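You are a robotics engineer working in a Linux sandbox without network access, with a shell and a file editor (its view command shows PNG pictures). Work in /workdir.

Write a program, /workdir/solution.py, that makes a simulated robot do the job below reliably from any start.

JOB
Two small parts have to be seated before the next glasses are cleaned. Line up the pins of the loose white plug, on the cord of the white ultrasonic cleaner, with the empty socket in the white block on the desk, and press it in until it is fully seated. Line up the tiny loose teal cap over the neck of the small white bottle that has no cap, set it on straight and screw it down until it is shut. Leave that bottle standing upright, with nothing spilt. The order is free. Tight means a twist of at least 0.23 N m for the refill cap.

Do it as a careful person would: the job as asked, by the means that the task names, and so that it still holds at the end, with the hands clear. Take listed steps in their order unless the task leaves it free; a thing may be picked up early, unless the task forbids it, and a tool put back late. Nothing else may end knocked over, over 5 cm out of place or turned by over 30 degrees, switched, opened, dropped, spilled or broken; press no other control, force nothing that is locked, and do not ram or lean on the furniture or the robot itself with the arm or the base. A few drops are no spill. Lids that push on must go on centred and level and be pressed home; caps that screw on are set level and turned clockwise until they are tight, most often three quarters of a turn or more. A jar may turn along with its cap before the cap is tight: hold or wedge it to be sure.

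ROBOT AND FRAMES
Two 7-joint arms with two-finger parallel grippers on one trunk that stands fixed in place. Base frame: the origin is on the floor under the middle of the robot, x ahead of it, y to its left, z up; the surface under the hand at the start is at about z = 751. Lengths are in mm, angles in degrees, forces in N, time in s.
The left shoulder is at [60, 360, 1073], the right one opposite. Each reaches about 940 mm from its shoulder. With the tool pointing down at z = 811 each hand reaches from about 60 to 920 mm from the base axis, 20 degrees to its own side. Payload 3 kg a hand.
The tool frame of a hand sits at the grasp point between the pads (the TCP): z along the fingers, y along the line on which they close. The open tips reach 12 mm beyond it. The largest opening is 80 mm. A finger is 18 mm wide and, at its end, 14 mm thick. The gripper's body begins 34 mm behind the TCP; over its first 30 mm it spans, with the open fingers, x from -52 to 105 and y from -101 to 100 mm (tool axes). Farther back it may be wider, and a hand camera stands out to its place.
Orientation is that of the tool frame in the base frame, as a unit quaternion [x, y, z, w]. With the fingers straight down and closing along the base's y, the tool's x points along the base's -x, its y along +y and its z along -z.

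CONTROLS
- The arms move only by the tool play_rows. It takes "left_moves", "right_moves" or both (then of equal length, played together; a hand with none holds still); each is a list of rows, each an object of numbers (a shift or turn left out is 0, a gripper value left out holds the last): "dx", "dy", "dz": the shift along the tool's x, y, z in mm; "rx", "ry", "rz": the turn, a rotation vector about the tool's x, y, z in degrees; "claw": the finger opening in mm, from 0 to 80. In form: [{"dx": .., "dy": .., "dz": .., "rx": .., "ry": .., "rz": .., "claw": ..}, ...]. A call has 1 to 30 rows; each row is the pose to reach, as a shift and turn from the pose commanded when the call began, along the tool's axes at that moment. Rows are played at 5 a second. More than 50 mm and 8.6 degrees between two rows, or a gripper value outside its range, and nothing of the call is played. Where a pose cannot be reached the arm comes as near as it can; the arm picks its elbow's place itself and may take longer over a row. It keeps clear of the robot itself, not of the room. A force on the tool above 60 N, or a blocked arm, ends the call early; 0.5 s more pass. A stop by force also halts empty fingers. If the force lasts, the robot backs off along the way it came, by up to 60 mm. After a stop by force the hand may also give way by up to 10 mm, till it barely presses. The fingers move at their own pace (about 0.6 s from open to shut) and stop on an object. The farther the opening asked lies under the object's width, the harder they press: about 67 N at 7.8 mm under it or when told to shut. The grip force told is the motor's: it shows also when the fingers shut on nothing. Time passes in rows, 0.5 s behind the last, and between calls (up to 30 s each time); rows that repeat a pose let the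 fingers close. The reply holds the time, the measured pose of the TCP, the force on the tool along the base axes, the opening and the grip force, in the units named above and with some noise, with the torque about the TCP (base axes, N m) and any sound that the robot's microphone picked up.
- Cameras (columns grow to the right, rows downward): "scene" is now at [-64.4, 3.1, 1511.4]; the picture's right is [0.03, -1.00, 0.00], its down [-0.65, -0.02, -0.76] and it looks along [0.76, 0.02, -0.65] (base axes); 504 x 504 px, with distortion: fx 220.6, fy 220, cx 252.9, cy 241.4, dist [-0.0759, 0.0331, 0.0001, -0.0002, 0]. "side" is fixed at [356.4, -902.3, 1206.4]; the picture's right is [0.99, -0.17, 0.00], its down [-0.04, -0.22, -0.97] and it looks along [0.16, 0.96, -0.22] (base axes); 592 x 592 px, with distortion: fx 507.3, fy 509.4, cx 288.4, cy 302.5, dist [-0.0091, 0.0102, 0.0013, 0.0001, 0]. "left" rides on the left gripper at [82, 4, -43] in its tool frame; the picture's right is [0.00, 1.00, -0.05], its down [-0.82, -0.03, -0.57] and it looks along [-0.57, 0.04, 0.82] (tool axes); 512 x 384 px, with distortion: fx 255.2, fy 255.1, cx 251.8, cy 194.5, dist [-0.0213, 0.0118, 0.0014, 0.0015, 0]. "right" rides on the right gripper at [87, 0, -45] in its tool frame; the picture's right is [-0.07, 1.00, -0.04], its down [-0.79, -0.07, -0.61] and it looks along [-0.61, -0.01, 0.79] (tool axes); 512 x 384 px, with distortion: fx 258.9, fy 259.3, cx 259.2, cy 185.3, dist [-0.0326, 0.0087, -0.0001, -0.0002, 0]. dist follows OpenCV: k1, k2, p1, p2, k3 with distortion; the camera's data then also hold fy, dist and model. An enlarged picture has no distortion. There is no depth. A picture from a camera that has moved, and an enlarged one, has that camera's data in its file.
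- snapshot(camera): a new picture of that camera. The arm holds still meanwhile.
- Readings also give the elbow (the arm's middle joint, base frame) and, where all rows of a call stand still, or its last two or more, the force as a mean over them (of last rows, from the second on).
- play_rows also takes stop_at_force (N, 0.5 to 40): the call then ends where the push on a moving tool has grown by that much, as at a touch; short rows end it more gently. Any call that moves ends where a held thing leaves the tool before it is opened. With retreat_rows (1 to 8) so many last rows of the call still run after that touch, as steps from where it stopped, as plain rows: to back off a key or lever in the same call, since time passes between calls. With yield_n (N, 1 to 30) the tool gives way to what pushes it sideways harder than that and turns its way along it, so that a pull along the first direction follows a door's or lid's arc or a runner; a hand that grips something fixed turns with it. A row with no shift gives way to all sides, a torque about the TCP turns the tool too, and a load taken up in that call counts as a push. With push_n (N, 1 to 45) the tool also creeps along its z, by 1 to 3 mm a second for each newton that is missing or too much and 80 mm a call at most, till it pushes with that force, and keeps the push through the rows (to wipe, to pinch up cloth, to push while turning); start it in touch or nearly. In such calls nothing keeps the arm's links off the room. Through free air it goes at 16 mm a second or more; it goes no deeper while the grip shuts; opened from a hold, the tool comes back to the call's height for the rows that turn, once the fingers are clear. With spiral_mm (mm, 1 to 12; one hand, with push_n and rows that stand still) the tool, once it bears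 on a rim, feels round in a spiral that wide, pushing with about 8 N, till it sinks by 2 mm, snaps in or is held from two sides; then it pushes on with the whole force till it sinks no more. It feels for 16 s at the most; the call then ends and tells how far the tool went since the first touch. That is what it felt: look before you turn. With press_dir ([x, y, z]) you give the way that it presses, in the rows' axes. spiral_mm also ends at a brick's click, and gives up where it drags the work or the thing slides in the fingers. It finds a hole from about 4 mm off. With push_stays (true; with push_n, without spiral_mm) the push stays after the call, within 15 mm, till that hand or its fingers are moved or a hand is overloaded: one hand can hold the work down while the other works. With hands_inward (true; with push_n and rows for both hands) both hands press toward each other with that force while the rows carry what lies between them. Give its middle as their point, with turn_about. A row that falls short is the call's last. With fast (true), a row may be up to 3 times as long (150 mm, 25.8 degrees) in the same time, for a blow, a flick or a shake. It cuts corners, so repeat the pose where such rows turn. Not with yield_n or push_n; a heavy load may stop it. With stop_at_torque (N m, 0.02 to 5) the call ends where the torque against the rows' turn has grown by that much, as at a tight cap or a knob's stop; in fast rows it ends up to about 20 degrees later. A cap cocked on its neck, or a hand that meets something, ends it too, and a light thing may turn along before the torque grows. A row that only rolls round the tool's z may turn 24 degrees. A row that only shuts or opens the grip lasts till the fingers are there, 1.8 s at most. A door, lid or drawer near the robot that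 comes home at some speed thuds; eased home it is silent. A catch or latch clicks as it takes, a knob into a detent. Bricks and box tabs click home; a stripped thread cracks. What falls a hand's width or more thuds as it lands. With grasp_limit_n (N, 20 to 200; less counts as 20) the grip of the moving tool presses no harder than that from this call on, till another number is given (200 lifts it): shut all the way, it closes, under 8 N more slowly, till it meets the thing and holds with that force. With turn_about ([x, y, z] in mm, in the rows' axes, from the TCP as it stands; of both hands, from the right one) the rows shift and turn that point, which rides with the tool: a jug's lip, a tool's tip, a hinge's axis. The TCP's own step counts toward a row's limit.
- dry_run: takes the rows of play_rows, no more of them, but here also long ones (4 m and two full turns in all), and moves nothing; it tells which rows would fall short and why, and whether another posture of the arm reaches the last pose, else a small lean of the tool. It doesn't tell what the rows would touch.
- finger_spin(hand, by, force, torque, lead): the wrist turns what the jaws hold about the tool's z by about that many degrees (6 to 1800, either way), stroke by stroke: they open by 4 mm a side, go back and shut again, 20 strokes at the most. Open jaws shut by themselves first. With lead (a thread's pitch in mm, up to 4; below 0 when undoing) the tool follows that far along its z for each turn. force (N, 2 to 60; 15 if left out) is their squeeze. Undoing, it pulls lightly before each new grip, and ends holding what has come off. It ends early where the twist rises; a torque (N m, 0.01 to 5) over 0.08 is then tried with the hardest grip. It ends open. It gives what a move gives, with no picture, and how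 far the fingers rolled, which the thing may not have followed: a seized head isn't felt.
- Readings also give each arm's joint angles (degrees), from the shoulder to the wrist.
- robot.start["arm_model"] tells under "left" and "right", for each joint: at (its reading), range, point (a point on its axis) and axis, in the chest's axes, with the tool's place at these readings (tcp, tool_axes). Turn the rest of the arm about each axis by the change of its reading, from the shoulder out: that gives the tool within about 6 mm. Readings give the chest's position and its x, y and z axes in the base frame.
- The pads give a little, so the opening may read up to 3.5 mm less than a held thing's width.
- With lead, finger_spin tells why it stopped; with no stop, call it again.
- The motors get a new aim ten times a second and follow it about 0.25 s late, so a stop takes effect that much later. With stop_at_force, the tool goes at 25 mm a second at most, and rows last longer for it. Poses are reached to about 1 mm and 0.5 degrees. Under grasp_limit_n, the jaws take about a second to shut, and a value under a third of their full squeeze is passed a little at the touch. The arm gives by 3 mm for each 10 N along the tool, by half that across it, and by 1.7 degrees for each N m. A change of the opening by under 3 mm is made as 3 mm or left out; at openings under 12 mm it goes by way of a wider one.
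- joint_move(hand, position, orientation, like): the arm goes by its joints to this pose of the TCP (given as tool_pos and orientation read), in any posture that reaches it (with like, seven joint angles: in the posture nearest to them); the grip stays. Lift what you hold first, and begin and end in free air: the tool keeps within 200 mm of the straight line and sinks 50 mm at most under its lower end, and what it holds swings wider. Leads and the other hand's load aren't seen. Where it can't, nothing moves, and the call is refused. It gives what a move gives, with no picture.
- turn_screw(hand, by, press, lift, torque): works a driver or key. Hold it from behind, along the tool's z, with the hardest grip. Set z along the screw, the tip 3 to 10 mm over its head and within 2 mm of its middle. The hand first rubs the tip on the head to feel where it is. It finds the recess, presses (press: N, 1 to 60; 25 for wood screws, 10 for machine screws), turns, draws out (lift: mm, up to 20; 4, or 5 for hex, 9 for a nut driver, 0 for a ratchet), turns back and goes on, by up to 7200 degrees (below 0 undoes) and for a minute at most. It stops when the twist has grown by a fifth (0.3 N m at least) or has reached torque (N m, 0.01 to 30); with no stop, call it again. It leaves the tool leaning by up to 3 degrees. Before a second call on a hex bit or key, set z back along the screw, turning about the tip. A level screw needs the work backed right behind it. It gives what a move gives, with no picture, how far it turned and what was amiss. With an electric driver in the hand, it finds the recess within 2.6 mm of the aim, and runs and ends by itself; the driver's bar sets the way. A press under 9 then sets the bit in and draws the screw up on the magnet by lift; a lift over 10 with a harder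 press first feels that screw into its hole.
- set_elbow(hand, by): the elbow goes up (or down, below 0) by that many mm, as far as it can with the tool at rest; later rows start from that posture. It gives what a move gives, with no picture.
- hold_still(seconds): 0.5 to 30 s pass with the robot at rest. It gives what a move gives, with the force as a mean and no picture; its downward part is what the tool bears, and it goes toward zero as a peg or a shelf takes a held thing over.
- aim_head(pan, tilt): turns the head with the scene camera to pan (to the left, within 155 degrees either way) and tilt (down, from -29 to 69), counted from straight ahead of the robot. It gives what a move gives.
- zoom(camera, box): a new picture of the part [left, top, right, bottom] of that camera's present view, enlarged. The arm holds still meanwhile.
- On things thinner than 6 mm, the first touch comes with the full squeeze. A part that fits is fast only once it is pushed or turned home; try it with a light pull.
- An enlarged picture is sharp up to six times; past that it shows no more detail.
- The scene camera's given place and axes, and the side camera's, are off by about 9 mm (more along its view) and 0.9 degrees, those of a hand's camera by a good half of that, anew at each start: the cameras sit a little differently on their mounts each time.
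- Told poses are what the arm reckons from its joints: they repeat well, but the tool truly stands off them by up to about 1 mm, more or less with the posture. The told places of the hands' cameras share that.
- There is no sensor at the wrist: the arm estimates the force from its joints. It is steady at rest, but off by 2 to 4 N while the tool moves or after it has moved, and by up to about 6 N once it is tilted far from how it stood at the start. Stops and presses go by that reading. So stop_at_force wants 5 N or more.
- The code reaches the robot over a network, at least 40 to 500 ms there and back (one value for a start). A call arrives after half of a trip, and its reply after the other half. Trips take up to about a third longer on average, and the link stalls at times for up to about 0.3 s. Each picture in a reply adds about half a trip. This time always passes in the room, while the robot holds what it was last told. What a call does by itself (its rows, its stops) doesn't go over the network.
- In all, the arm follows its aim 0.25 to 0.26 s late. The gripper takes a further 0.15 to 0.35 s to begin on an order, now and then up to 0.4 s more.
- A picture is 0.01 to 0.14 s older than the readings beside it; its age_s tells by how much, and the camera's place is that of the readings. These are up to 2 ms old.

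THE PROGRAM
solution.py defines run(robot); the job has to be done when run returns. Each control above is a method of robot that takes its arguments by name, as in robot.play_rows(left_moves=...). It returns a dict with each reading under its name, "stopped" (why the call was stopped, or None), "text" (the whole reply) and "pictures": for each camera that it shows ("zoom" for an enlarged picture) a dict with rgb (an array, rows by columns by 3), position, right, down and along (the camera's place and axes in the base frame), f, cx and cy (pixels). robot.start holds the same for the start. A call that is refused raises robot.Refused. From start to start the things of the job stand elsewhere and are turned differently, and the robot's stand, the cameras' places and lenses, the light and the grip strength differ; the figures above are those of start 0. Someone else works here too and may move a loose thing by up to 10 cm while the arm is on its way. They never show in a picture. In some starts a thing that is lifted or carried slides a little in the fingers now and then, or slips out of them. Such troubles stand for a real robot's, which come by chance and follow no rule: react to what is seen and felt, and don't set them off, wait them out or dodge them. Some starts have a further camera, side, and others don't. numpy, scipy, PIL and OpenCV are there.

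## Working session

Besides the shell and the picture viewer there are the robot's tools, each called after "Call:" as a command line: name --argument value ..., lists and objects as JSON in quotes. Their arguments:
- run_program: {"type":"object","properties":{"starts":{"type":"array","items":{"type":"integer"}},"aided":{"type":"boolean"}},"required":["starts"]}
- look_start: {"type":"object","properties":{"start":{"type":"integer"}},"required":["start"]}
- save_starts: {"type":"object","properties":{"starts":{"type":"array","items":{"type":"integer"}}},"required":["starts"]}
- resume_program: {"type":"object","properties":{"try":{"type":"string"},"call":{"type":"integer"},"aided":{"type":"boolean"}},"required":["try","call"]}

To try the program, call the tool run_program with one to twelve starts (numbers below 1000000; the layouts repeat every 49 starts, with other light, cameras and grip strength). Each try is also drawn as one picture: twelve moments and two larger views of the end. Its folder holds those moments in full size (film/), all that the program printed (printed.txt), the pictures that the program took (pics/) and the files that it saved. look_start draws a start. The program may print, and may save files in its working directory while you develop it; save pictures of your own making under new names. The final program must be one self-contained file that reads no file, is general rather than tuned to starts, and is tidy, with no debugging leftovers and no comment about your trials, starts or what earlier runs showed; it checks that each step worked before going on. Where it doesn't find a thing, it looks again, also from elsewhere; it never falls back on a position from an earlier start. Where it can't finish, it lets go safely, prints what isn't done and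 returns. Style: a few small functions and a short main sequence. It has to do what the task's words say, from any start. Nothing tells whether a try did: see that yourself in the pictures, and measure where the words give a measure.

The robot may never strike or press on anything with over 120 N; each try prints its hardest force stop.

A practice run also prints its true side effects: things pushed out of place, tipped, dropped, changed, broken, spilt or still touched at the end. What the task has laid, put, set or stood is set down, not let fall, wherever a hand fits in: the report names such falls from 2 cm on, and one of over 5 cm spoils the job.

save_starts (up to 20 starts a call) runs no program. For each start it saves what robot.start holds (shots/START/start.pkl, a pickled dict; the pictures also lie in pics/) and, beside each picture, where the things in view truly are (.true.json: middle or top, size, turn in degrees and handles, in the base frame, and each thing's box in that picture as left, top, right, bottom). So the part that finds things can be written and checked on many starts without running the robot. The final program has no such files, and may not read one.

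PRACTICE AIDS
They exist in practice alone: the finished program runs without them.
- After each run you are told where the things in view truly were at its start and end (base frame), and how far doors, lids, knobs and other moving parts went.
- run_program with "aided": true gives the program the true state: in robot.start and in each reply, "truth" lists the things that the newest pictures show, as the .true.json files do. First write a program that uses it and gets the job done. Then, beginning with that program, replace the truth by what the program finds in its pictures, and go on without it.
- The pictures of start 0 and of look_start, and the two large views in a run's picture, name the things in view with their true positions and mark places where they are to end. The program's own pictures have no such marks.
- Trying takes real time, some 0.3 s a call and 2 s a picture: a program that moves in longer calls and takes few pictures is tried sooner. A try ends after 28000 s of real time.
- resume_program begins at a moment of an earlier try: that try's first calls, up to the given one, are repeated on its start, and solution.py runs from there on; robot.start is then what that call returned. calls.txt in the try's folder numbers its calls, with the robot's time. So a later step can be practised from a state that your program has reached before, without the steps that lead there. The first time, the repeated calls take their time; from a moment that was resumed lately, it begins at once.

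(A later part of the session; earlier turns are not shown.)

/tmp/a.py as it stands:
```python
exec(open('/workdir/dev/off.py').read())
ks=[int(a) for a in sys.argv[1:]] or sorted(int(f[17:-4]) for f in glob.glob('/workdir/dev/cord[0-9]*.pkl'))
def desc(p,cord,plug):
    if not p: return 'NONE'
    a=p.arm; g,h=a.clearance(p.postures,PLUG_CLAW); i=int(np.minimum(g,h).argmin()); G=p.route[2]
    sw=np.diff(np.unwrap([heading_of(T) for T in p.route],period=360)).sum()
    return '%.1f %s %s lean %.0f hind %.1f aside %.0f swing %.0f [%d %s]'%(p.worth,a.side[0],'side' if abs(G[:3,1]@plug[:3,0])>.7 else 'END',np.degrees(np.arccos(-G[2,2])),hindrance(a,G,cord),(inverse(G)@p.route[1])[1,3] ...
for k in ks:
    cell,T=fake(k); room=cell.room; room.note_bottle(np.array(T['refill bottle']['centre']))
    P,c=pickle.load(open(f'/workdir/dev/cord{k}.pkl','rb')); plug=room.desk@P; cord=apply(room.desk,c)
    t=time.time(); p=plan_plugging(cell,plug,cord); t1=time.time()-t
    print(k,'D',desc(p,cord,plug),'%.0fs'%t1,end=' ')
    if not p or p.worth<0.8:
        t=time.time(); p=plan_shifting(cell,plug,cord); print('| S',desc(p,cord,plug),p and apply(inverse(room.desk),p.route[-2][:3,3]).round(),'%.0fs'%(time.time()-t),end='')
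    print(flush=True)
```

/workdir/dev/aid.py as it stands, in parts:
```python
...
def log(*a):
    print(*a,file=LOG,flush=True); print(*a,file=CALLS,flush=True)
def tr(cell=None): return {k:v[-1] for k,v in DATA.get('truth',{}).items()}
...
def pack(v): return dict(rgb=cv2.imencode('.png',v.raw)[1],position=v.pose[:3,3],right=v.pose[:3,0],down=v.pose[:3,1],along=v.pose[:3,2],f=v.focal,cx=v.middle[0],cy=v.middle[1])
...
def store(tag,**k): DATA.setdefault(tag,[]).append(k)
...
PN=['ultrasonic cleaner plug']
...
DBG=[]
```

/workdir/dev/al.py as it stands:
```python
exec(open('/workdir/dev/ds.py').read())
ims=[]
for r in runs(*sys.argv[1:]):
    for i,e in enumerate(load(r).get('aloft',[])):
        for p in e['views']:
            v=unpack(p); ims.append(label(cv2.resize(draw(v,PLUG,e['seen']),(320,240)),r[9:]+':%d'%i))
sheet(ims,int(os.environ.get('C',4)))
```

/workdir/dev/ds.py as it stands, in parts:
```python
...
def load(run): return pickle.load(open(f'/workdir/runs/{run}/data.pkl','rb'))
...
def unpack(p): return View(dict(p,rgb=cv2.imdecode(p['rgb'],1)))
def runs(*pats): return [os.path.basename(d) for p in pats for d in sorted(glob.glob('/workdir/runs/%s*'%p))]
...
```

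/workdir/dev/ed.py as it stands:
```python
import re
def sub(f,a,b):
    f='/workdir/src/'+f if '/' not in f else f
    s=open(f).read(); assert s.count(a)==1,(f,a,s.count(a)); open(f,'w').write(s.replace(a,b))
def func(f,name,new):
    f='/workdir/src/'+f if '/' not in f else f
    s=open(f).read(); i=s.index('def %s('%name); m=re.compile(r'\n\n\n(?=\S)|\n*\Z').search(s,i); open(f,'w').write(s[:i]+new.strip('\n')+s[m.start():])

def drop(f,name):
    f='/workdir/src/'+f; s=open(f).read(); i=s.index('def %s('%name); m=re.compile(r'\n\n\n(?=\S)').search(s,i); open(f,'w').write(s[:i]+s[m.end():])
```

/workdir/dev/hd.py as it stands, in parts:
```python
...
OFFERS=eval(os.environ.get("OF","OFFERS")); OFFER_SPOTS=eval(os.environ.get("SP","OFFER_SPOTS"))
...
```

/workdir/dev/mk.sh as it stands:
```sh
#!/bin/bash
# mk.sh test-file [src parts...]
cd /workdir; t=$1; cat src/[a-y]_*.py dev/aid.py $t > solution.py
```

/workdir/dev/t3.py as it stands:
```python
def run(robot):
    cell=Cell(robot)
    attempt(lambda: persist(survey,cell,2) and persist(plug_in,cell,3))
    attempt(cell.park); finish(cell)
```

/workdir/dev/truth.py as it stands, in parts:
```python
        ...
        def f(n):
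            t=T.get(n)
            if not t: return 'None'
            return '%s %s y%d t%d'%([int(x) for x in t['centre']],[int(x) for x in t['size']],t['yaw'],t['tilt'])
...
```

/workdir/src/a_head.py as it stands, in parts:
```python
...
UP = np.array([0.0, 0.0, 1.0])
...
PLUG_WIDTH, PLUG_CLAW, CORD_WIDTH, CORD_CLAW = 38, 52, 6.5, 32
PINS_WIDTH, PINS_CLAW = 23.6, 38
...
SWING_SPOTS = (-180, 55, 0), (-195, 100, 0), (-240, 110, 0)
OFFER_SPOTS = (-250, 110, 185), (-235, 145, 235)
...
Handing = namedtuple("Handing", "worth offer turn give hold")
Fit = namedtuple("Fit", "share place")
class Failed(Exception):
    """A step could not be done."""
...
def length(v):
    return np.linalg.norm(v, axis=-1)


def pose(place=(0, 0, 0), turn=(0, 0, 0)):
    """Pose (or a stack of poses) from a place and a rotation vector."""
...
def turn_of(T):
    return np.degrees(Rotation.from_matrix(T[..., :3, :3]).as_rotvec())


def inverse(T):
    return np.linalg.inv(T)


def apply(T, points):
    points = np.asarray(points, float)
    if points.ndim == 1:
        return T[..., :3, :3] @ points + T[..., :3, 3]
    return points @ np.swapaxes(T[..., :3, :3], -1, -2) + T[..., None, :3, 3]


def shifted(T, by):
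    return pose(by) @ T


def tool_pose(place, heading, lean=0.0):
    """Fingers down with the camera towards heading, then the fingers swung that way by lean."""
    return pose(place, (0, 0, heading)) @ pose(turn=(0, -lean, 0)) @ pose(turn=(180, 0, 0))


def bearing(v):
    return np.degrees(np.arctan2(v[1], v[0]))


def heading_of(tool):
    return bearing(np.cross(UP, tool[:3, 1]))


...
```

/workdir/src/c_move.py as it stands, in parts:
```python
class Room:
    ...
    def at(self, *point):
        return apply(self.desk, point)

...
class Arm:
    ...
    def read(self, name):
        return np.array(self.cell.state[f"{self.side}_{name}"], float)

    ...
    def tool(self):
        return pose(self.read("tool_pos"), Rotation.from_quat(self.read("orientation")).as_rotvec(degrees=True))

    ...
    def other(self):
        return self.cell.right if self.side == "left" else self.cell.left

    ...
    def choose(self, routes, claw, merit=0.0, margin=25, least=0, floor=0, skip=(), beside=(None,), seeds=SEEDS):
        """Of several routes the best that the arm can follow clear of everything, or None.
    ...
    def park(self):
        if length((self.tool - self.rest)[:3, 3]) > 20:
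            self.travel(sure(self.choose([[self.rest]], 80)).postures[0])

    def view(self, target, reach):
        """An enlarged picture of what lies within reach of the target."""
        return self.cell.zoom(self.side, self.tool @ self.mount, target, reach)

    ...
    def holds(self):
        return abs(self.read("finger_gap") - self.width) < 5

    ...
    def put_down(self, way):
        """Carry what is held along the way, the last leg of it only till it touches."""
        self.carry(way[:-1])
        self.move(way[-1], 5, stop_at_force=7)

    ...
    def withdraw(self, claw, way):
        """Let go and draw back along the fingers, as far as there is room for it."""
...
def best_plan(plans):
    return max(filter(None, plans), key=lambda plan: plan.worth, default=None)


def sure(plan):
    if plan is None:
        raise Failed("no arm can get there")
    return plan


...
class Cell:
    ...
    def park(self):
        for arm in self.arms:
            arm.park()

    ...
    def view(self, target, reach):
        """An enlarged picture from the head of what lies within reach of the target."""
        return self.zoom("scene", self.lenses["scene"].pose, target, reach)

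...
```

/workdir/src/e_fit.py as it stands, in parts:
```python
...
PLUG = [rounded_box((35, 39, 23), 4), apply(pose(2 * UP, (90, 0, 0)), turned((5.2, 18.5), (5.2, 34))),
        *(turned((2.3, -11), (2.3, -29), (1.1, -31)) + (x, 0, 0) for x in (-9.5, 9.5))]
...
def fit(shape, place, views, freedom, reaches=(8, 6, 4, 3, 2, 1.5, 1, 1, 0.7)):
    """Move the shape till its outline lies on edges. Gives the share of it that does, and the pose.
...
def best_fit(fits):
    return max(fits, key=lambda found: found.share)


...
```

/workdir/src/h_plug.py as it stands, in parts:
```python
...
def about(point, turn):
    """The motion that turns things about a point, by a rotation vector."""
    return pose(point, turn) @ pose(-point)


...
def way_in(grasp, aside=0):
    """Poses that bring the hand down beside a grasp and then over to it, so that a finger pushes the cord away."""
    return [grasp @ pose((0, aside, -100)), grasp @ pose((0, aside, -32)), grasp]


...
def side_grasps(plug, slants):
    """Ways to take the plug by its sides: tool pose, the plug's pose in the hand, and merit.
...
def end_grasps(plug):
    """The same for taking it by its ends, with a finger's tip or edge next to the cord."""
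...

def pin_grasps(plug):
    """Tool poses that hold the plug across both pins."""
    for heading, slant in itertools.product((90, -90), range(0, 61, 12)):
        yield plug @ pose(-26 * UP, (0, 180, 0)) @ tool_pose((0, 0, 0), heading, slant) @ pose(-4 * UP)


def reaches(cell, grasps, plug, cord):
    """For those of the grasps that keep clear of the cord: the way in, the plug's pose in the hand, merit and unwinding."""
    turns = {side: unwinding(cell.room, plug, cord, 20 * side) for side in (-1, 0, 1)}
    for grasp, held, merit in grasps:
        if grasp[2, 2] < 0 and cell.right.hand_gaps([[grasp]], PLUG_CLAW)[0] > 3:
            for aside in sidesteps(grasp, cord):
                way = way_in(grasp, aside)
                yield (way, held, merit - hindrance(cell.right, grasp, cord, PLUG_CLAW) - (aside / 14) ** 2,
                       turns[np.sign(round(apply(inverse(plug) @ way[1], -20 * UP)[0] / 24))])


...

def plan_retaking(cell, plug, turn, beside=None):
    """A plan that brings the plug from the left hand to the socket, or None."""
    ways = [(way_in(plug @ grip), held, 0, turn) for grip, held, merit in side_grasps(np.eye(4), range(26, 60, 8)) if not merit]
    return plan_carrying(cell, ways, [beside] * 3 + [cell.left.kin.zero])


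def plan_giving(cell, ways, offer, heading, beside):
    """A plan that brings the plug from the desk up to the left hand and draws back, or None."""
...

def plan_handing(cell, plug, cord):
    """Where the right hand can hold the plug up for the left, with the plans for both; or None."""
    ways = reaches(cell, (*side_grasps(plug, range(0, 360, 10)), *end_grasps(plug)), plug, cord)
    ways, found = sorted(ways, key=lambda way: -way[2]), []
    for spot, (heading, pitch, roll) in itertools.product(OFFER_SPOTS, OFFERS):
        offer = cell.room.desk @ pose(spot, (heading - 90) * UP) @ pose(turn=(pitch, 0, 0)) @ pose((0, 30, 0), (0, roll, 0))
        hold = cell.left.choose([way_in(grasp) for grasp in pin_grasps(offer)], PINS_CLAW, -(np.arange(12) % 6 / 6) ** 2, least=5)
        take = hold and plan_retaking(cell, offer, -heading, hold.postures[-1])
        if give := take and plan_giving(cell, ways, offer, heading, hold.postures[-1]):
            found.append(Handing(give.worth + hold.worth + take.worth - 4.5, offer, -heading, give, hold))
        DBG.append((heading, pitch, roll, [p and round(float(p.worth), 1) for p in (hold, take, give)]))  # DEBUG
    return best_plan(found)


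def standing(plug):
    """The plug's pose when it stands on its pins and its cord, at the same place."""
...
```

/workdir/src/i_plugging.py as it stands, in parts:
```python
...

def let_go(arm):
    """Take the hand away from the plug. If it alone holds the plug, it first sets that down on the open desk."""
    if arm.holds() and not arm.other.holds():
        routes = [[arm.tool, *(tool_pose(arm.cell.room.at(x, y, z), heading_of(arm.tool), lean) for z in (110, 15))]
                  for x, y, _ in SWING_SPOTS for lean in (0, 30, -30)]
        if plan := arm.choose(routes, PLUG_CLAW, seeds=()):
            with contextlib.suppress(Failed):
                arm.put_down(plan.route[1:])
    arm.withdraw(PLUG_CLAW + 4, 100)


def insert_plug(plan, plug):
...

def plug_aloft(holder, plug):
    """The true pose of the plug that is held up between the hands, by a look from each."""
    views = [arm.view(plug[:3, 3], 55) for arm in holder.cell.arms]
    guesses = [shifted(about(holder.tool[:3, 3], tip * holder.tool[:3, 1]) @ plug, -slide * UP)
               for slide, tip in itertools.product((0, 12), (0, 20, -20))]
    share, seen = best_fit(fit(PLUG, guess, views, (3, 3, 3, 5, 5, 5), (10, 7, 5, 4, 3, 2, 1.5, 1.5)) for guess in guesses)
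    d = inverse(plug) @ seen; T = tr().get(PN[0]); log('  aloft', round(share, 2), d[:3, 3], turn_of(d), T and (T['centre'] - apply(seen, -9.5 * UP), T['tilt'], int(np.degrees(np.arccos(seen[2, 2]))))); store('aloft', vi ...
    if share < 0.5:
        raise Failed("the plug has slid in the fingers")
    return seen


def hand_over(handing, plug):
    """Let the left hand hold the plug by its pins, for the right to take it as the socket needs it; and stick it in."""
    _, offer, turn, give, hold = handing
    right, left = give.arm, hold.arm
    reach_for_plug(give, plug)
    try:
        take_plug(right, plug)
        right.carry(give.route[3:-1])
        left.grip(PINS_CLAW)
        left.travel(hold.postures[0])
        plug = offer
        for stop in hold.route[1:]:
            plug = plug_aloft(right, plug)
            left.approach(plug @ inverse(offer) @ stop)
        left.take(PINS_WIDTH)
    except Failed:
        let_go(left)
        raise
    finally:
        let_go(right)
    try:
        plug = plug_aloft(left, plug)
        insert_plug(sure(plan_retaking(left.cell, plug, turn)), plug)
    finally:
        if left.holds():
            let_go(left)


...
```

```bash
cd /workdir; grep -hE "aloft|TROUBLE|plan_handing|hand_over|CLEANER" runs/085*/log.txt | cut -c1-230; cat dev/ds.py dev/hd.py dev/par.sh /tmp/al.py
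```

```text
#91 plan_handing Plan(1.49 h) [647.2 -65.6 993.8] z[ 0.55 -0.18  0.82] h-108 {side l7 r-2 h0.8 a0 w127} hold 1.9 (27s)
  aloft 0.85 [ 0.36 -2.87  2.  ] [15.89 -5.13  8.81] (array([ 0.19, -2.54, -1.86]), 35, 51)
  aloft 0.89 [-0.32  1.39 -0.77] [-19.35   3.16   1.07] (array([-0.58, -1.78, -0.24]), 35, 31)
  aloft 0.76 [ 1.   -1.35  1.15] [3.83 2.24 0.75] (array([-0.89, -0.04, -0.97]), 37, 35)
#186 hand_over   
CLEANER moved [0. 0. 0.]
#99 plan_handing Plan(0.12 h) [512.5  70.9 985.4] z[-0.11 -0.99  0.  ] h-96 {END l30 r-24 h0.0 a-0 w116} hold 2.6 (11s)
  aloft 0.83 [ 0.41 -0.84 -0.7 ] [ 1.33 -0.33 -1.33] (array([-0.39,  0.01,  0.34]), 90, 90)
  aloft 0.82 [ 0.04  0.15 -0.19] [-0.12  0.45  0.22] (array([-0.28, -0.19,  0.33]), 90, 90)
  aloft 0.87 [ 0.04 -0.86  0.19] [-0.43  0.26 -1.11] (array([-0.16,  0.08,  0.59]), 90, 89)
#195 hand_over   
CLEANER moved [ 13. -67.   0.]
#97 plan_handing Plan(0.24 h) [651.6   8.2 953.3] z[ 0.56 -0.14  0.82] h-104 {END l25 r-36 h0.0 a0 w84} hold 1.2 (10s)
  aloft 0.88 [-0.21 -0.29 -0.41] [0.56 1.58 1.31] (array([-0.13, -0.06,  0.92]), 35, 35)
  aloft 0.83 [-1.37  0.27 -3.8 ] [-1.6  21.64  0.23] (array([2.68, 5.35, 3.42]), 35, 39)
  aloft 0.45 [ 2.53 -2.79 -2.46] [ 3.48  5.36 -0.05] (array([ 7.31, -2.22, 12.02]), 47, 45)
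#154 hand_over FAILED the plug has slid in the fingers
TROUBLE plug_in the plug has slid in the fingers 
CLEANER moved [0. 0. 0.]
#97 plan_handing Plan(0.56 h) [640.   40.8 982.3] z[-0.13 -0.99  0.  ] h-97 {side l25 r-5 h0.0 a0 w30} hold 2.6 (17s)
  aloft 0.9 [-0.12  0.21 -0.56] [5.4  3.02 3.03] (array([ 0.94,  0.14, -1.01]), 90, 88)
  aloft 0.92 [ 0.55 -0.66  0.14] [-0.06 -1.18 -0.86] (array([-0.87,  0.29, -1.61]), 90, 89)
  aloft 0.9 [-0.34  0.31 -0.78] [-0.19 -0.31 -0.04] (array([ 0.45, -0.5 , -1.38]), 90, 89)
#197 hand_over   
CLEANER moved [-1. -2.  0.]
#92 plan_handing Plan(0.94 h) [ 675.5 -109.   999.3] z[0.7  0.11 0.71] h-126 {END l22 r-48 h0.0 a0 w109} hold 2.1 (14s)
#123 hand_over FAILED what the hand carried slipped out or got caught
TROUBLE plug_in what the hand carried slipped out or got caught 
#166 plan_handing Plan(1.32 h) [ 672.5 -114.6  999.3] z[ 0.53 -0.21  0.82] h-111 {END l28 r-36 h0.0 a0 w123} hold 2.2 (11s)
  aloft 0.88 [-0.03 -0.15 -0.78] [ 0.02 -0.19  0.96] (array([ 0.93, -0.44,  1.22]), 36, 35)
  aloft 0.87 [-0.05 -1.43  0.04] [1.56 0.61 0.17] (array([0.06, 0.04, 1.86]), 36, 36)
  aloft 0.77 [-0.88  0.68  1.16] [ 1.46 -2.13  1.43] (array([ 0.29, -0.46,  0.37]), 36, 38)
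#260 hand_over   
CLEANER moved [0. 0. 0.]
#90 plan_handing Plan(0.39 h) [ 586.6  -11.2 1008.2] z[ 0.54 -0.2   0.82] h-111 {END l33 r-36 h0.0 a-0 w135} hold 1.7 (18s)
  aloft 0.8 [ 0.26 -0.5  -2.43] [  0.69 -10.57   1.46] (array([ 1.68, -1.93,  1.62]), 36, 37)
  aloft 0.69 [ 0.44 -0.91  0.41] [-1.85 -2.08  0.69] (array([ 0.21, -2.15,  1.86]), 36, 36)
  aloft 0.79 [2.48 1.18 5.56] [ 7.75  6.83 -2.26] (array([ 0.1 ,  0.26, -3.41]), 37, 42)
#196 hand_over   
CLEANER moved [0. 0. 0.]
exec(open('/workdir/dev/off.py').read())
from mont import mont
def load(run): return pickle.load(open(f'/workdir/runs/{run}/data.pkl','rb'))
def bgr(v): return np.ascontiguousarray(np.clip(v.rgb if isinstance(v,View) else v['rgb'],0,255).astype(np.uint8)[...,::-1])
def calib(D):
    v=View(D['scene_socket'][0]); px=find_holes(v,831); P=v.on_level(px,831); sights=[('scene',v,px)]
    for cam,tag in (('left','left_socket'),('right','socket')):
        for p in D[tag]:
            v=View(p); sights.append((cam,v,find_holes(v,831)))
    return calibrate(sights,pose(P.mean(0)-[0,0,80]))
def draw(v,shape,place,half=None):
    im=bgr(v); im=np.clip(im*(200/np.percentile(im,98)),0,255).astype(np.uint8)
    for p in outline(shape,place,v)[1]: cv2.circle(im,tuple((p*8).round().astype(int)),6,(0,0,255),-1,cv2.LINE_AA,3)
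    if half:
        c=v.project(place[:3,3]); r=int(half*v.scale(place[:3,3])); im=cv2.resize(cv2.getRectSubPix(im,(2*r,2*r),tuple(c.round())),(300,300),interpolation=cv2.INTER_CUBIC)
    return im
def unpack(p): return View(dict(p,rgb=cv2.imdecode(p['rgb'],1)))
def runs(*pats): return [os.path.basename(d) for p in pats for d in sorted(glob.glob('/workdir/runs/%s*'%p))]
def sheet(ims,cols,out='/tmp/m.png'):
    h=max(i.shape[0] for i in ims); w=max(i.shape[1] for i in ims); rows=-(-len(ims)//cols); M=np.zeros((rows*h,cols*w,3),np.uint8)
    for k,i in enumerate(ims):
        if i.ndim==2: i=np.dstack([np.clip(i,0,255).astype(np.uint8)]*3)
        M[k//cols*h:k//cols*h+i.shape[0],k%cols*w:k%cols*w+i.shape[1]]=i
    cv2.imwrite(out,M)
def label(im,t): cv2.putText(im,t,(3,14),0,0.45,(0,255,255),1,cv2.LINE_AA); return im
import sys
ARGS=sys.argv[1:]
__name__='x'
exec(open('/workdir/dev/a.py').read())
OFFERS=eval(os.environ.get("OF","OFFERS")); OFFER_SPOTS=eval(os.environ.get("SP","OFFER_SPOTS"))
for st in ARGS:
    cell,plug,cord=state(st); DBG=[]; t=time.time()
    r=plan_handing(cell,plug,cord); P=inverse(cell.room.desk)@plug
    print(st[-6:],P[:2,3].round(),'nose %.0f roll %.0f'%(bearing(P[:3,1]),np.degrees(np.arctan2(-plug[2,0],plug[2,2]))),r and '%.1f %s %.1f %.1f'%(r.give.worth,_pd(r.give,0,plug,cord),r.hold.worth,r.worth),'%.0fs'%(time.time()-t),'\n    '+'\n    '.join('|'.join(' '.join('   -' if w is None else '%4.1f'%w for w in d[3]) for d in DBG[i:i+len(OFFERS)]) for i in range(0,len(DBG),len(OFFERS))) if os.environ.get('V') else '',flush=True)
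#!/bin/bash
export OMP_NUM_THREADS=1 OPENBLAS_NUM_THREADS=1; cd /workdir; s=$1; shift; n=$(( ($#+1)/2 ))
python $s "${@:1:$n}" > /tmp/o1 2>&1 & [ $# -gt 1 ] && python $s "${@:$((n+1))}" > /tmp/o2 2>&1; wait; cat /tmp/o1; [ $# -gt 1 ] && cat /tmp/o2
import sys
ARGS=sys.argv[1:]
__name__='x'
exec(open('/workdir/dev/a.py').read())
for st in ARGS:
    cell,plug,cord=state(st); DBG=[]; t=time.time(); P=inverse(cell.room.desk)@plug
    o=list(routes_to_socket(cell, reaches(cell, side_grasps(plug, range(10,70,8)), plug, cord), 0))
    d=cell.right.choose([r for r,_ in o],44,[m for _,m in o],margin=20,least=3)
    r=plan_handing(cell,plug,cord) if not d or d.worth<0.5 else None
    print(st[-6:],P[:2,3].round(),'nose %.0f roll %.0f turn %.0f'%(bearing(P[:3,1]),np.degrees(np.arctan2(-plug[2,0],plug[2,2])),unwinding(cell.room,plug,cord,0)),'HOOK'*int(is_hooked(plug,cord)),'D',d and '%.1f %s'%(d.worth,_pd(d,0,plug,cord)),'H',r and '%.1f %s t%d z%d'%(r.worth,_pd(r.give,0,plug,cord),r.turn,r.offer[2,3]-cell.room.desk[2,3]),'%.0fs'%(time.time()-t),flush=True)
```

```bash
cd /workdir && cat dev/off.py dev/a.py; cat > /tmp/al2.py <<'E'
exec(open('/workdir/dev/ds.py').read())
for r in runs('085'):
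    for i,e in enumerate(load(r).get('aloft',[])):
        views=[unpack(p) for p in e['views']]; T=e['truth']
        out=[]
        for g in e['guesses']:
            s,p=fit(PLUG,g,views,(3,3,3,5,5,5),(10,7,5,4,3,2,1.5,1.5))
            d=inverse(e['guesses'][0])@p
            out.append('%.2f(%2.0f %2.0f e%2.0f)'%(s,length(d[:3,3]),length(turn_of(d)),length(T['centre']-apply(p,-9.5*UP))))
        print(r[4:],i,' '.join(out))
E
python /tmp/al2.py; C=6 python dev/al.py 085_start466 085_start454 085_start484
```

```text
import sys,glob,pickle,os,time
sys.path.insert(0,'/workdir/dev')
from truth import things
exec(''.join(open(f).read() for f in sorted(glob.glob('/workdir/src/[a-y]_*.py'))))
np.set_printoptions(precision=2,suppress=True,linewidth=220)
class Fake:
    def __init__(s,k): s.start=pickle.load(open(f'/workdir/shots/{k}/start.pkl','rb'))
def fake(k):
    cell=Cell(Fake(k)); T=things(k); S=T['socket']
    cell.room.desk=pose(S['centre'],(0,0,S['yaw']+90))@pose((-11,0,-80))
    for a in (cell.left,cell.right):
        Q,ok=a.kin.solve(a.read('joint angles')[None],a.rest[None]); setq(a,Q[0])
    return cell,T
def setq(a,q):
    T=a.kin.chain(np.array(q,float)[None])[0,6]@a.kin.tool; s=a.cell.state
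    s[a.side+'_joint angles']=q; s[a.side+'_tool_pos']=T[:3,3]; s[a.side+'_orientation']=Rotation.from_matrix(T[:3,:3]).as_quat()
def why(a,q,claw,n=3):
    c,r=a.kin.spheres(q[None],claw); c=c[:,:-3]; r=r[:-3]; L=apply(inverse(a.cell.room.desk),c[0]); o=[]
    g=L[:,2]-r; o.append((g.min().round(),'floor',int(g.argmin())))
    for name,(lo,hi) in a.cell.room.boxes.items():
        g=length(L-np.clip(L,lo,hi))-r; o.append((g.min().round(),name,int(g.argmin())))
    return ' '.join('%s#%d:%d'%(b,c,a) for a,b,c in sorted(o)[:n])
RAISED=(0,13,17,20,22,27,28,32,33,37,43,44,47)
def guess_plug(k,T):
    t=T['ultrasonic cleaner plug']; tilt=t['tilt']*(-1 if k in RAISED else 1)
    return pose(t['centre'],t['yaw']*UP)@pose(turn=(tilt,0,0))@pose(9.5*UP)
# a.py K | RUN:idx ... offline planner
exec(open('/workdir/dev/ds.py').read())
src=open('/workdir/dev/aid.py').read(); exec(src[src.index('def _pd'):src.index("trace('plan_plugging'")])
ks=sys.argv[1:] or sorted((f[17:-4] for f in glob.glob('/workdir/dev/cord[0-9]*.pkl')),key=int)
def desc(p,cord,plug):
    if not p: return 'NONE'
    a=p.arm; g,h=a.clearance(p.postures,44); i=int(np.minimum(g,h).argmin())
    return '%.1f %s %s [%d %s]'%(p.worth,a.side[0],_pd(p,0,plug,cord),i,why(a,p.postures[i],44,1))
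def state(k):
    if ':' in k:
        r,i=k.split(':'); D=load(r); e=[e for e in D['cord'] if 'plug' in e][int(i)]; cell,T=fake(int(r.split('start')[1])%49)
        cell.room.desk=D['desk']; cell.room.boxes['bottle']=e['boxes']['bottle']; return cell,e['plug'],e['r']
    cell,T=fake(int(k)); room=cell.room; room.note_bottle(np.array(T['refill bottle']['centre']))
    P,c=pickle.load(open(f'/workdir/dev/cord{k}.pkl','rb')); return cell,room.desk@P,apply(room.desk,c)
if __name__=='__main__':
  for k in ks:
    cell,plug,cord=state(k); room=cell.room
    t=time.time(); p=plan_plugging(cell,plug,cord); t1=time.time()-t
    out='%s roll %.0f D %s %.0fs'%(k,np.degrees(np.arctan2(-plug[2,0],plug[2,2])),desc(p,cord,plug),t1)
    if (not p or p.worth<0) and os.environ.get('S'):
        if os.environ['S']=='1': t=time.time(); p=plan_shifting(cell,plug,cord); out+=' | S %s %s %.0fs'%(desc(p,cord,plug),p and apply(inverse(room.desk),p.route[-2][:3,3]).round(),time.time()-t)
        if is_hooked(plug,cord): t=time.time(); out+=' | U %s %.0fs'%(desc(plan_stretching(cell,plug,cord),cord,plug),time.time()-t)
    print(out,flush=True)
start454 0 0.81( 3 10 e 2) 0.77( 3 11 e 2) 0.85( 4 19 e 3) 0.66( 2 10 e 3) 0.53( 4 16 e 5) 0.76( 3 18 e 2)
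start454 1 0.81( 1  2 e 3) 0.89( 2 20 e 2) 0.73( 2 10 e 4) 0.78( 1  2 e 3) 0.62( 4 23 e 7) 0.69( 2 13 e 5)
start454 2 0.76( 2  5 e 1) 0.76( 2 14 e 3) 0.50( 8 22 e 5) 0.75( 2  6 e 1) 0.42(21 14 e19) 0.49( 9 13 e 8)
start459 0 0.83( 1  2 e 1) 0.68( 3 14 e 3) 0.72( 4 20 e 6) 0.58( 7  2 e 8) 0.50(11 13 e14) 0.66( 7 20 e 6)
start459 1 0.82( 0  1 e 0) 0.58( 3 13 e 3) 0.67( 4 23 e 6) 0.61( 8  4 e 9) 0.45(12 24 e16) 0.55(10 20 e 8)
start459 2 0.87( 1  1 e 1) 0.52( 4 23 e 1) 0.59( 2 12 e 2) 0.43( 8 10 e10) 0.40(13 30 e12) 0.35(18 18 e15)
start466 0 0.88( 1  2 e 1) 0.78( 4 21 e 5) 0.73( 3 15 e 3) 0.57(11  6 e12) 0.60(22 13 e22) 0.64( 3 34 e 5)
start466 1 0.82( 2  3 e 3) 0.83( 4 22 e 7) 0.75( 4 17 e 2) 0.63(10  4 e11) 0.65(21  9 e22) 0.70( 2 35 e 3)
start466 2 0.45( 5  6 e14) 0.38( 7 18 e13) 0.45( 7 23 e12) 0.40(13  3 e23) 0.37(23 25 e30) 0.42( 9 16 e20)
start469 0 0.85( 1  8 e 2) 0.90( 1  7 e 1) 0.84( 2 10 e 3) 0.41(10  3 e 9) 0.40(10 12 e10) 0.35(10 15 e10)
start469 1 0.92( 1  2 e 2) 0.92( 1  1 e 2) 0.80( 1  7 e 2) 0.51(11  8 e 9) 0.40(12 14 e12) 0.44(10  8 e 9)
start469 2 0.90( 1  0 e 2) 0.83( 2 14 e 3) 0.69( 2 18 e 3) 0.44(10 13 e10) 0.40(11 29 e10) 0.38(16 25 e13)
start477 0 0.88( 1  1 e 2) 0.73( 6 26 e 8) 0.75( 3 16 e 3) 0.56(11  8 e12) 0.55(20 19 e21) 0.60( 5 25 e 5)
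start477 1 0.87( 1  2 e 2) 0.71( 5 23 e 7) 0.78( 4 17 e 3) 0.66(11  7 e12) 0.60(21 10 e22) 0.65( 4 24 e 5)
start477 2 0.77( 2  3 e 1) 0.58( 4 18 e 2) 0.53( 9 21 e 4) 0.46( 9 14 e11) 0.37(24 24 e22) 0.52( 7 19 e 9)
start484 0 0.63( 2  3 e 3) 0.75( 2 11 e 3) 0.71( 2 19 e 4) 0.69( 2  4 e 3) 0.80( 2 11 e 3) 0.75( 6 18 e 7)
start484 1 0.68( 2  2 e 3) 0.64( 3 19 e 4) 0.65( 2 32 e 4) 0.69( 1  3 e 3) 0.66( 1  7 e 3) 0.65( 4 33 e 7)
start484 2 0.79( 6 11 e 3) 0.70( 4 16 e 1) 0.56( 5 24 e 7) 0.67( 4  8 e 1) 0.42(18 15 e19) 0.61( 3 13 e 5)
```

View /tmp/m.png

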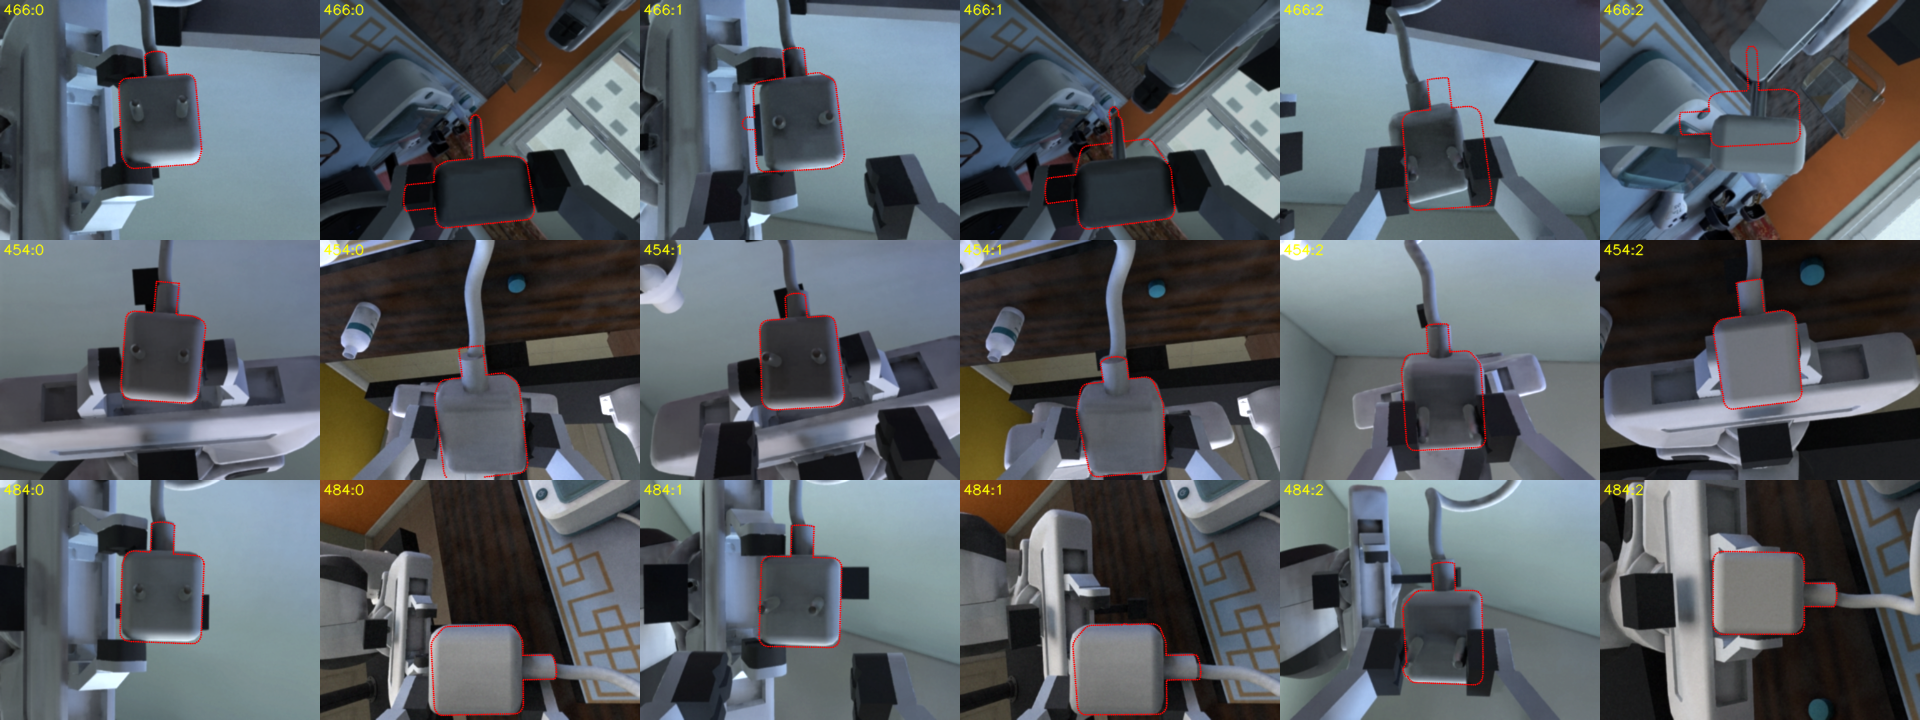

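```bash
cd /workdir && cat > /tmp/e.py <<'E'
exec(open('/workdir/dev/ed.py').read())
func('i_plugging.py','plug_aloft','''
def plug_aloft(holder, plug):
    """The true pose of the plug that is held up between the hands, by a look from each."""
    def rated(slide, tip):
        guess = shifted(about(holder.tool[:3, 3], tip * holder.tool[:3, 1]) @ plug, -slide * UP)
        share, place = fit(PLUG, guess, views, (3, 3, 3, 5, 5, 5), (10, 7, 5, 4, 3, 2, 1.5, 1.5))
        return Fit(share - length(turn_of(inverse(plug) @ place)) / 200, place)

    views = [arm.view(plug[:3, 3], 55) for arm in holder.cell.arms]
    share, seen = best_fit(rated(*change) for change in itertools.product((0, 12), (0, 20, -20)))
    d = inverse(plug) @ seen; T = tr().get(PN[0]); log('  aloft', round(share, 2), d[:3, 3], turn_of(d), T and (T['centre'] - apply(seen, -9.5 * UP), T['tilt'], int(np.degrees(np.arccos(seen[2, 2]))))); store('aloft', views=[pack(v) for v in views], plug=plug, seen=seen, truth=T)  # DEBUG
    if share < 0.45:
        raise Failed("the plug has slid in the fingers")
    return seen
''')
sub('i_plugging.py','''        plug = offer
        for stop in hold.route[1:]:
            plug = plug_aloft(right, plug)
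''','''        for stop in hold.route[1:]:
            plug = plug_aloft(right, offer)
''')
func('i_plugging.py','let_go','''
def let_go(arm):
    """Take the hand away from the plug. If it alone holds the plug, it first sets that down on the open desk."""
    if arm.holds() and not arm.other.holds():
        routes = [[arm.tool, *(tool_pose(arm.cell.room.at(x, y, z), heading_of(arm.tool) + swing, lean) for z in (110, 15))]
                  for (x, y, _), swing, lean in itertools.product(SWING_SPOTS, (0, 50, -50), (0, 35, -35))]
        with contextlib.suppress(Failed):
            arm.other.park()
            arm.put_down(sure(arm.choose(routes, PLUG_CLAW, seeds=())).route[1:])
    arm.withdraw(PLUG_CLAW + 4, 100)
''')
func('h_plug.py','pin_grasps','''
def plan_holding(cell, plug):
    """A plan for the left hand to hold the plug across both pins, or None."""
    slants, tips = np.tile(np.arange(0, 61, 12), 2), plug @ pose(-26 * UP, (0, 180, 0))
    grasps = [tips @ tool_pose((0, 0, 0), *angles) @ pose(-4 * UP) for angles in zip(np.repeat((90, -90), 6), slants)]
    return cell.left.choose([way_in(grasp) for grasp in grasps], PINS_CLAW, -(slants / 72) ** 2, least=5)
''')
s=open('/workdir/src/h_plug.py').read()
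i=s.index('def plan_holding'); j=s.index('def reaches'); f=s[i:j]; s=s[:i]+s[j:]; s=s.replace('def plan_retaking',f+'def plan_retaking'); open('/workdir/src/h_plug.py','w').write(s)
func('h_plug.py','plan_handing','''
def plan_handing(cell, plug, cord):
    """Where the right hand can hold the plug up for the left, with the plans for both; or None."""
    ways = reaches(cell, (*side_grasps(plug, range(0, 360, 10)), *end_grasps(plug)), plug, cord)
    ways, found = sorted(ways, key=lambda way: -way[2]), []
    for spot, (heading, pitch, roll) in itertools.product(OFFER_SPOTS, OFFERS):
        offer = cell.room.desk @ pose(spot, (heading - 90) * UP) @ pose(turn=(pitch, 0, 0)) @ pose((0, 30, 0), (0, roll, 0))
        twist = roll - bearing((plug[2, 2], -plug[2, 0]))
        hold = plan_holding(cell, offer)
        take = hold and plan_retaking(cell, offer, -heading, hold.postures[-1])
        if give := take and plan_giving(cell, ways, offer, heading, hold.postures[-1]):
            found.append(Handing(give.worth + hold.worth + take.worth - 4.5 - (twist / 100) ** 4, offer, -heading, give, hold))
        DBG.append((heading, pitch, roll, [p and round(float(p.worth), 1) for p in (hold, take, give)]))  # DEBUG
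    return best_plan(found)
''')
E
python /tmp/e.py; grep -n "let_go" src/*.py; V=1 dev/par.sh dev/hd.py 085_start459:0 9 17 37
```

```text
src/i_plugging.py:99:def let_go(arm):
src/i_plugging.py:118:            let_go(arm.other)
src/i_plugging.py:123:        let_go(arm)
src/i_plugging.py:158:        let_go(left)
src/i_plugging.py:161:        let_go(right)
src/i_plugging.py:167:            let_go(left)
t459:0 [-149.   89.] nose 54 roll 0 0.8 {END l40 r-36 h0.0 a0 w96} 1.9 -0.3 15s 
       -    -    -| 1.2  2.0  0.4|   -    -    -| 1.1  1.7  0.3| 1.4  2.2 -0.5
    -0.5  2.1  0.6| 1.9  1.5  0.8| 0.7  2.6 -0.5| 2.6  1.5  0.5| 1.3  2.2 -0.5
9 [-231.   72.] nose -66 roll 7 0.6 {sideH l6 r-0 h0.0 a-0 w-133} 1.7 0.1 46s 
     1.7  2.3  0.6| 2.0    -    -| 1.1  2.3  0.6| 1.7  2.0  0.6| 1.4  2.3  0.6
     1.5  2.2  0.6| 2.2    -    -| 1.0  2.3  0.6| 2.6  2.0  0.6| 1.4  2.3  0.6
17 [-216.  173.] nose 171 roll -38 -1.0 {ENDH l30 r48 h0.0 a0 w-1} 2.6 -0.8 21s 
     0.8  2.5    -| 1.4  0.9    -|   -    -    -| 1.7  2.1 -1.0| 1.4  2.5 -0.0
     0.3  2.0    -| 2.0  0.9    -| 0.2  2.6    -| 2.6  2.1 -1.0| 1.5  2.4  0.3
37 [-227.  181.] nose -18 roll -2 -0.9 {END^ l35 r24 h0.2 a0 w-372} 1.6 -2.5 11s 
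     1.8  2.6 -3.6| 2.1  2.4    -| 1.4  2.6    -| 1.5  1.7 -2.4| 1.2  2.3 -1.9
     2.0  2.6 -2.9| 2.2  2.4    -| 1.9  2.7 -3.3| 2.6  1.7 -2.4| 1.6  2.0 -0.9
```

```bash
cd /workdir && dev/mk.sh dev/t3.py && python -c "import ast;ast.parse(open('solution.py').read())"
```

```text
(no output)
```

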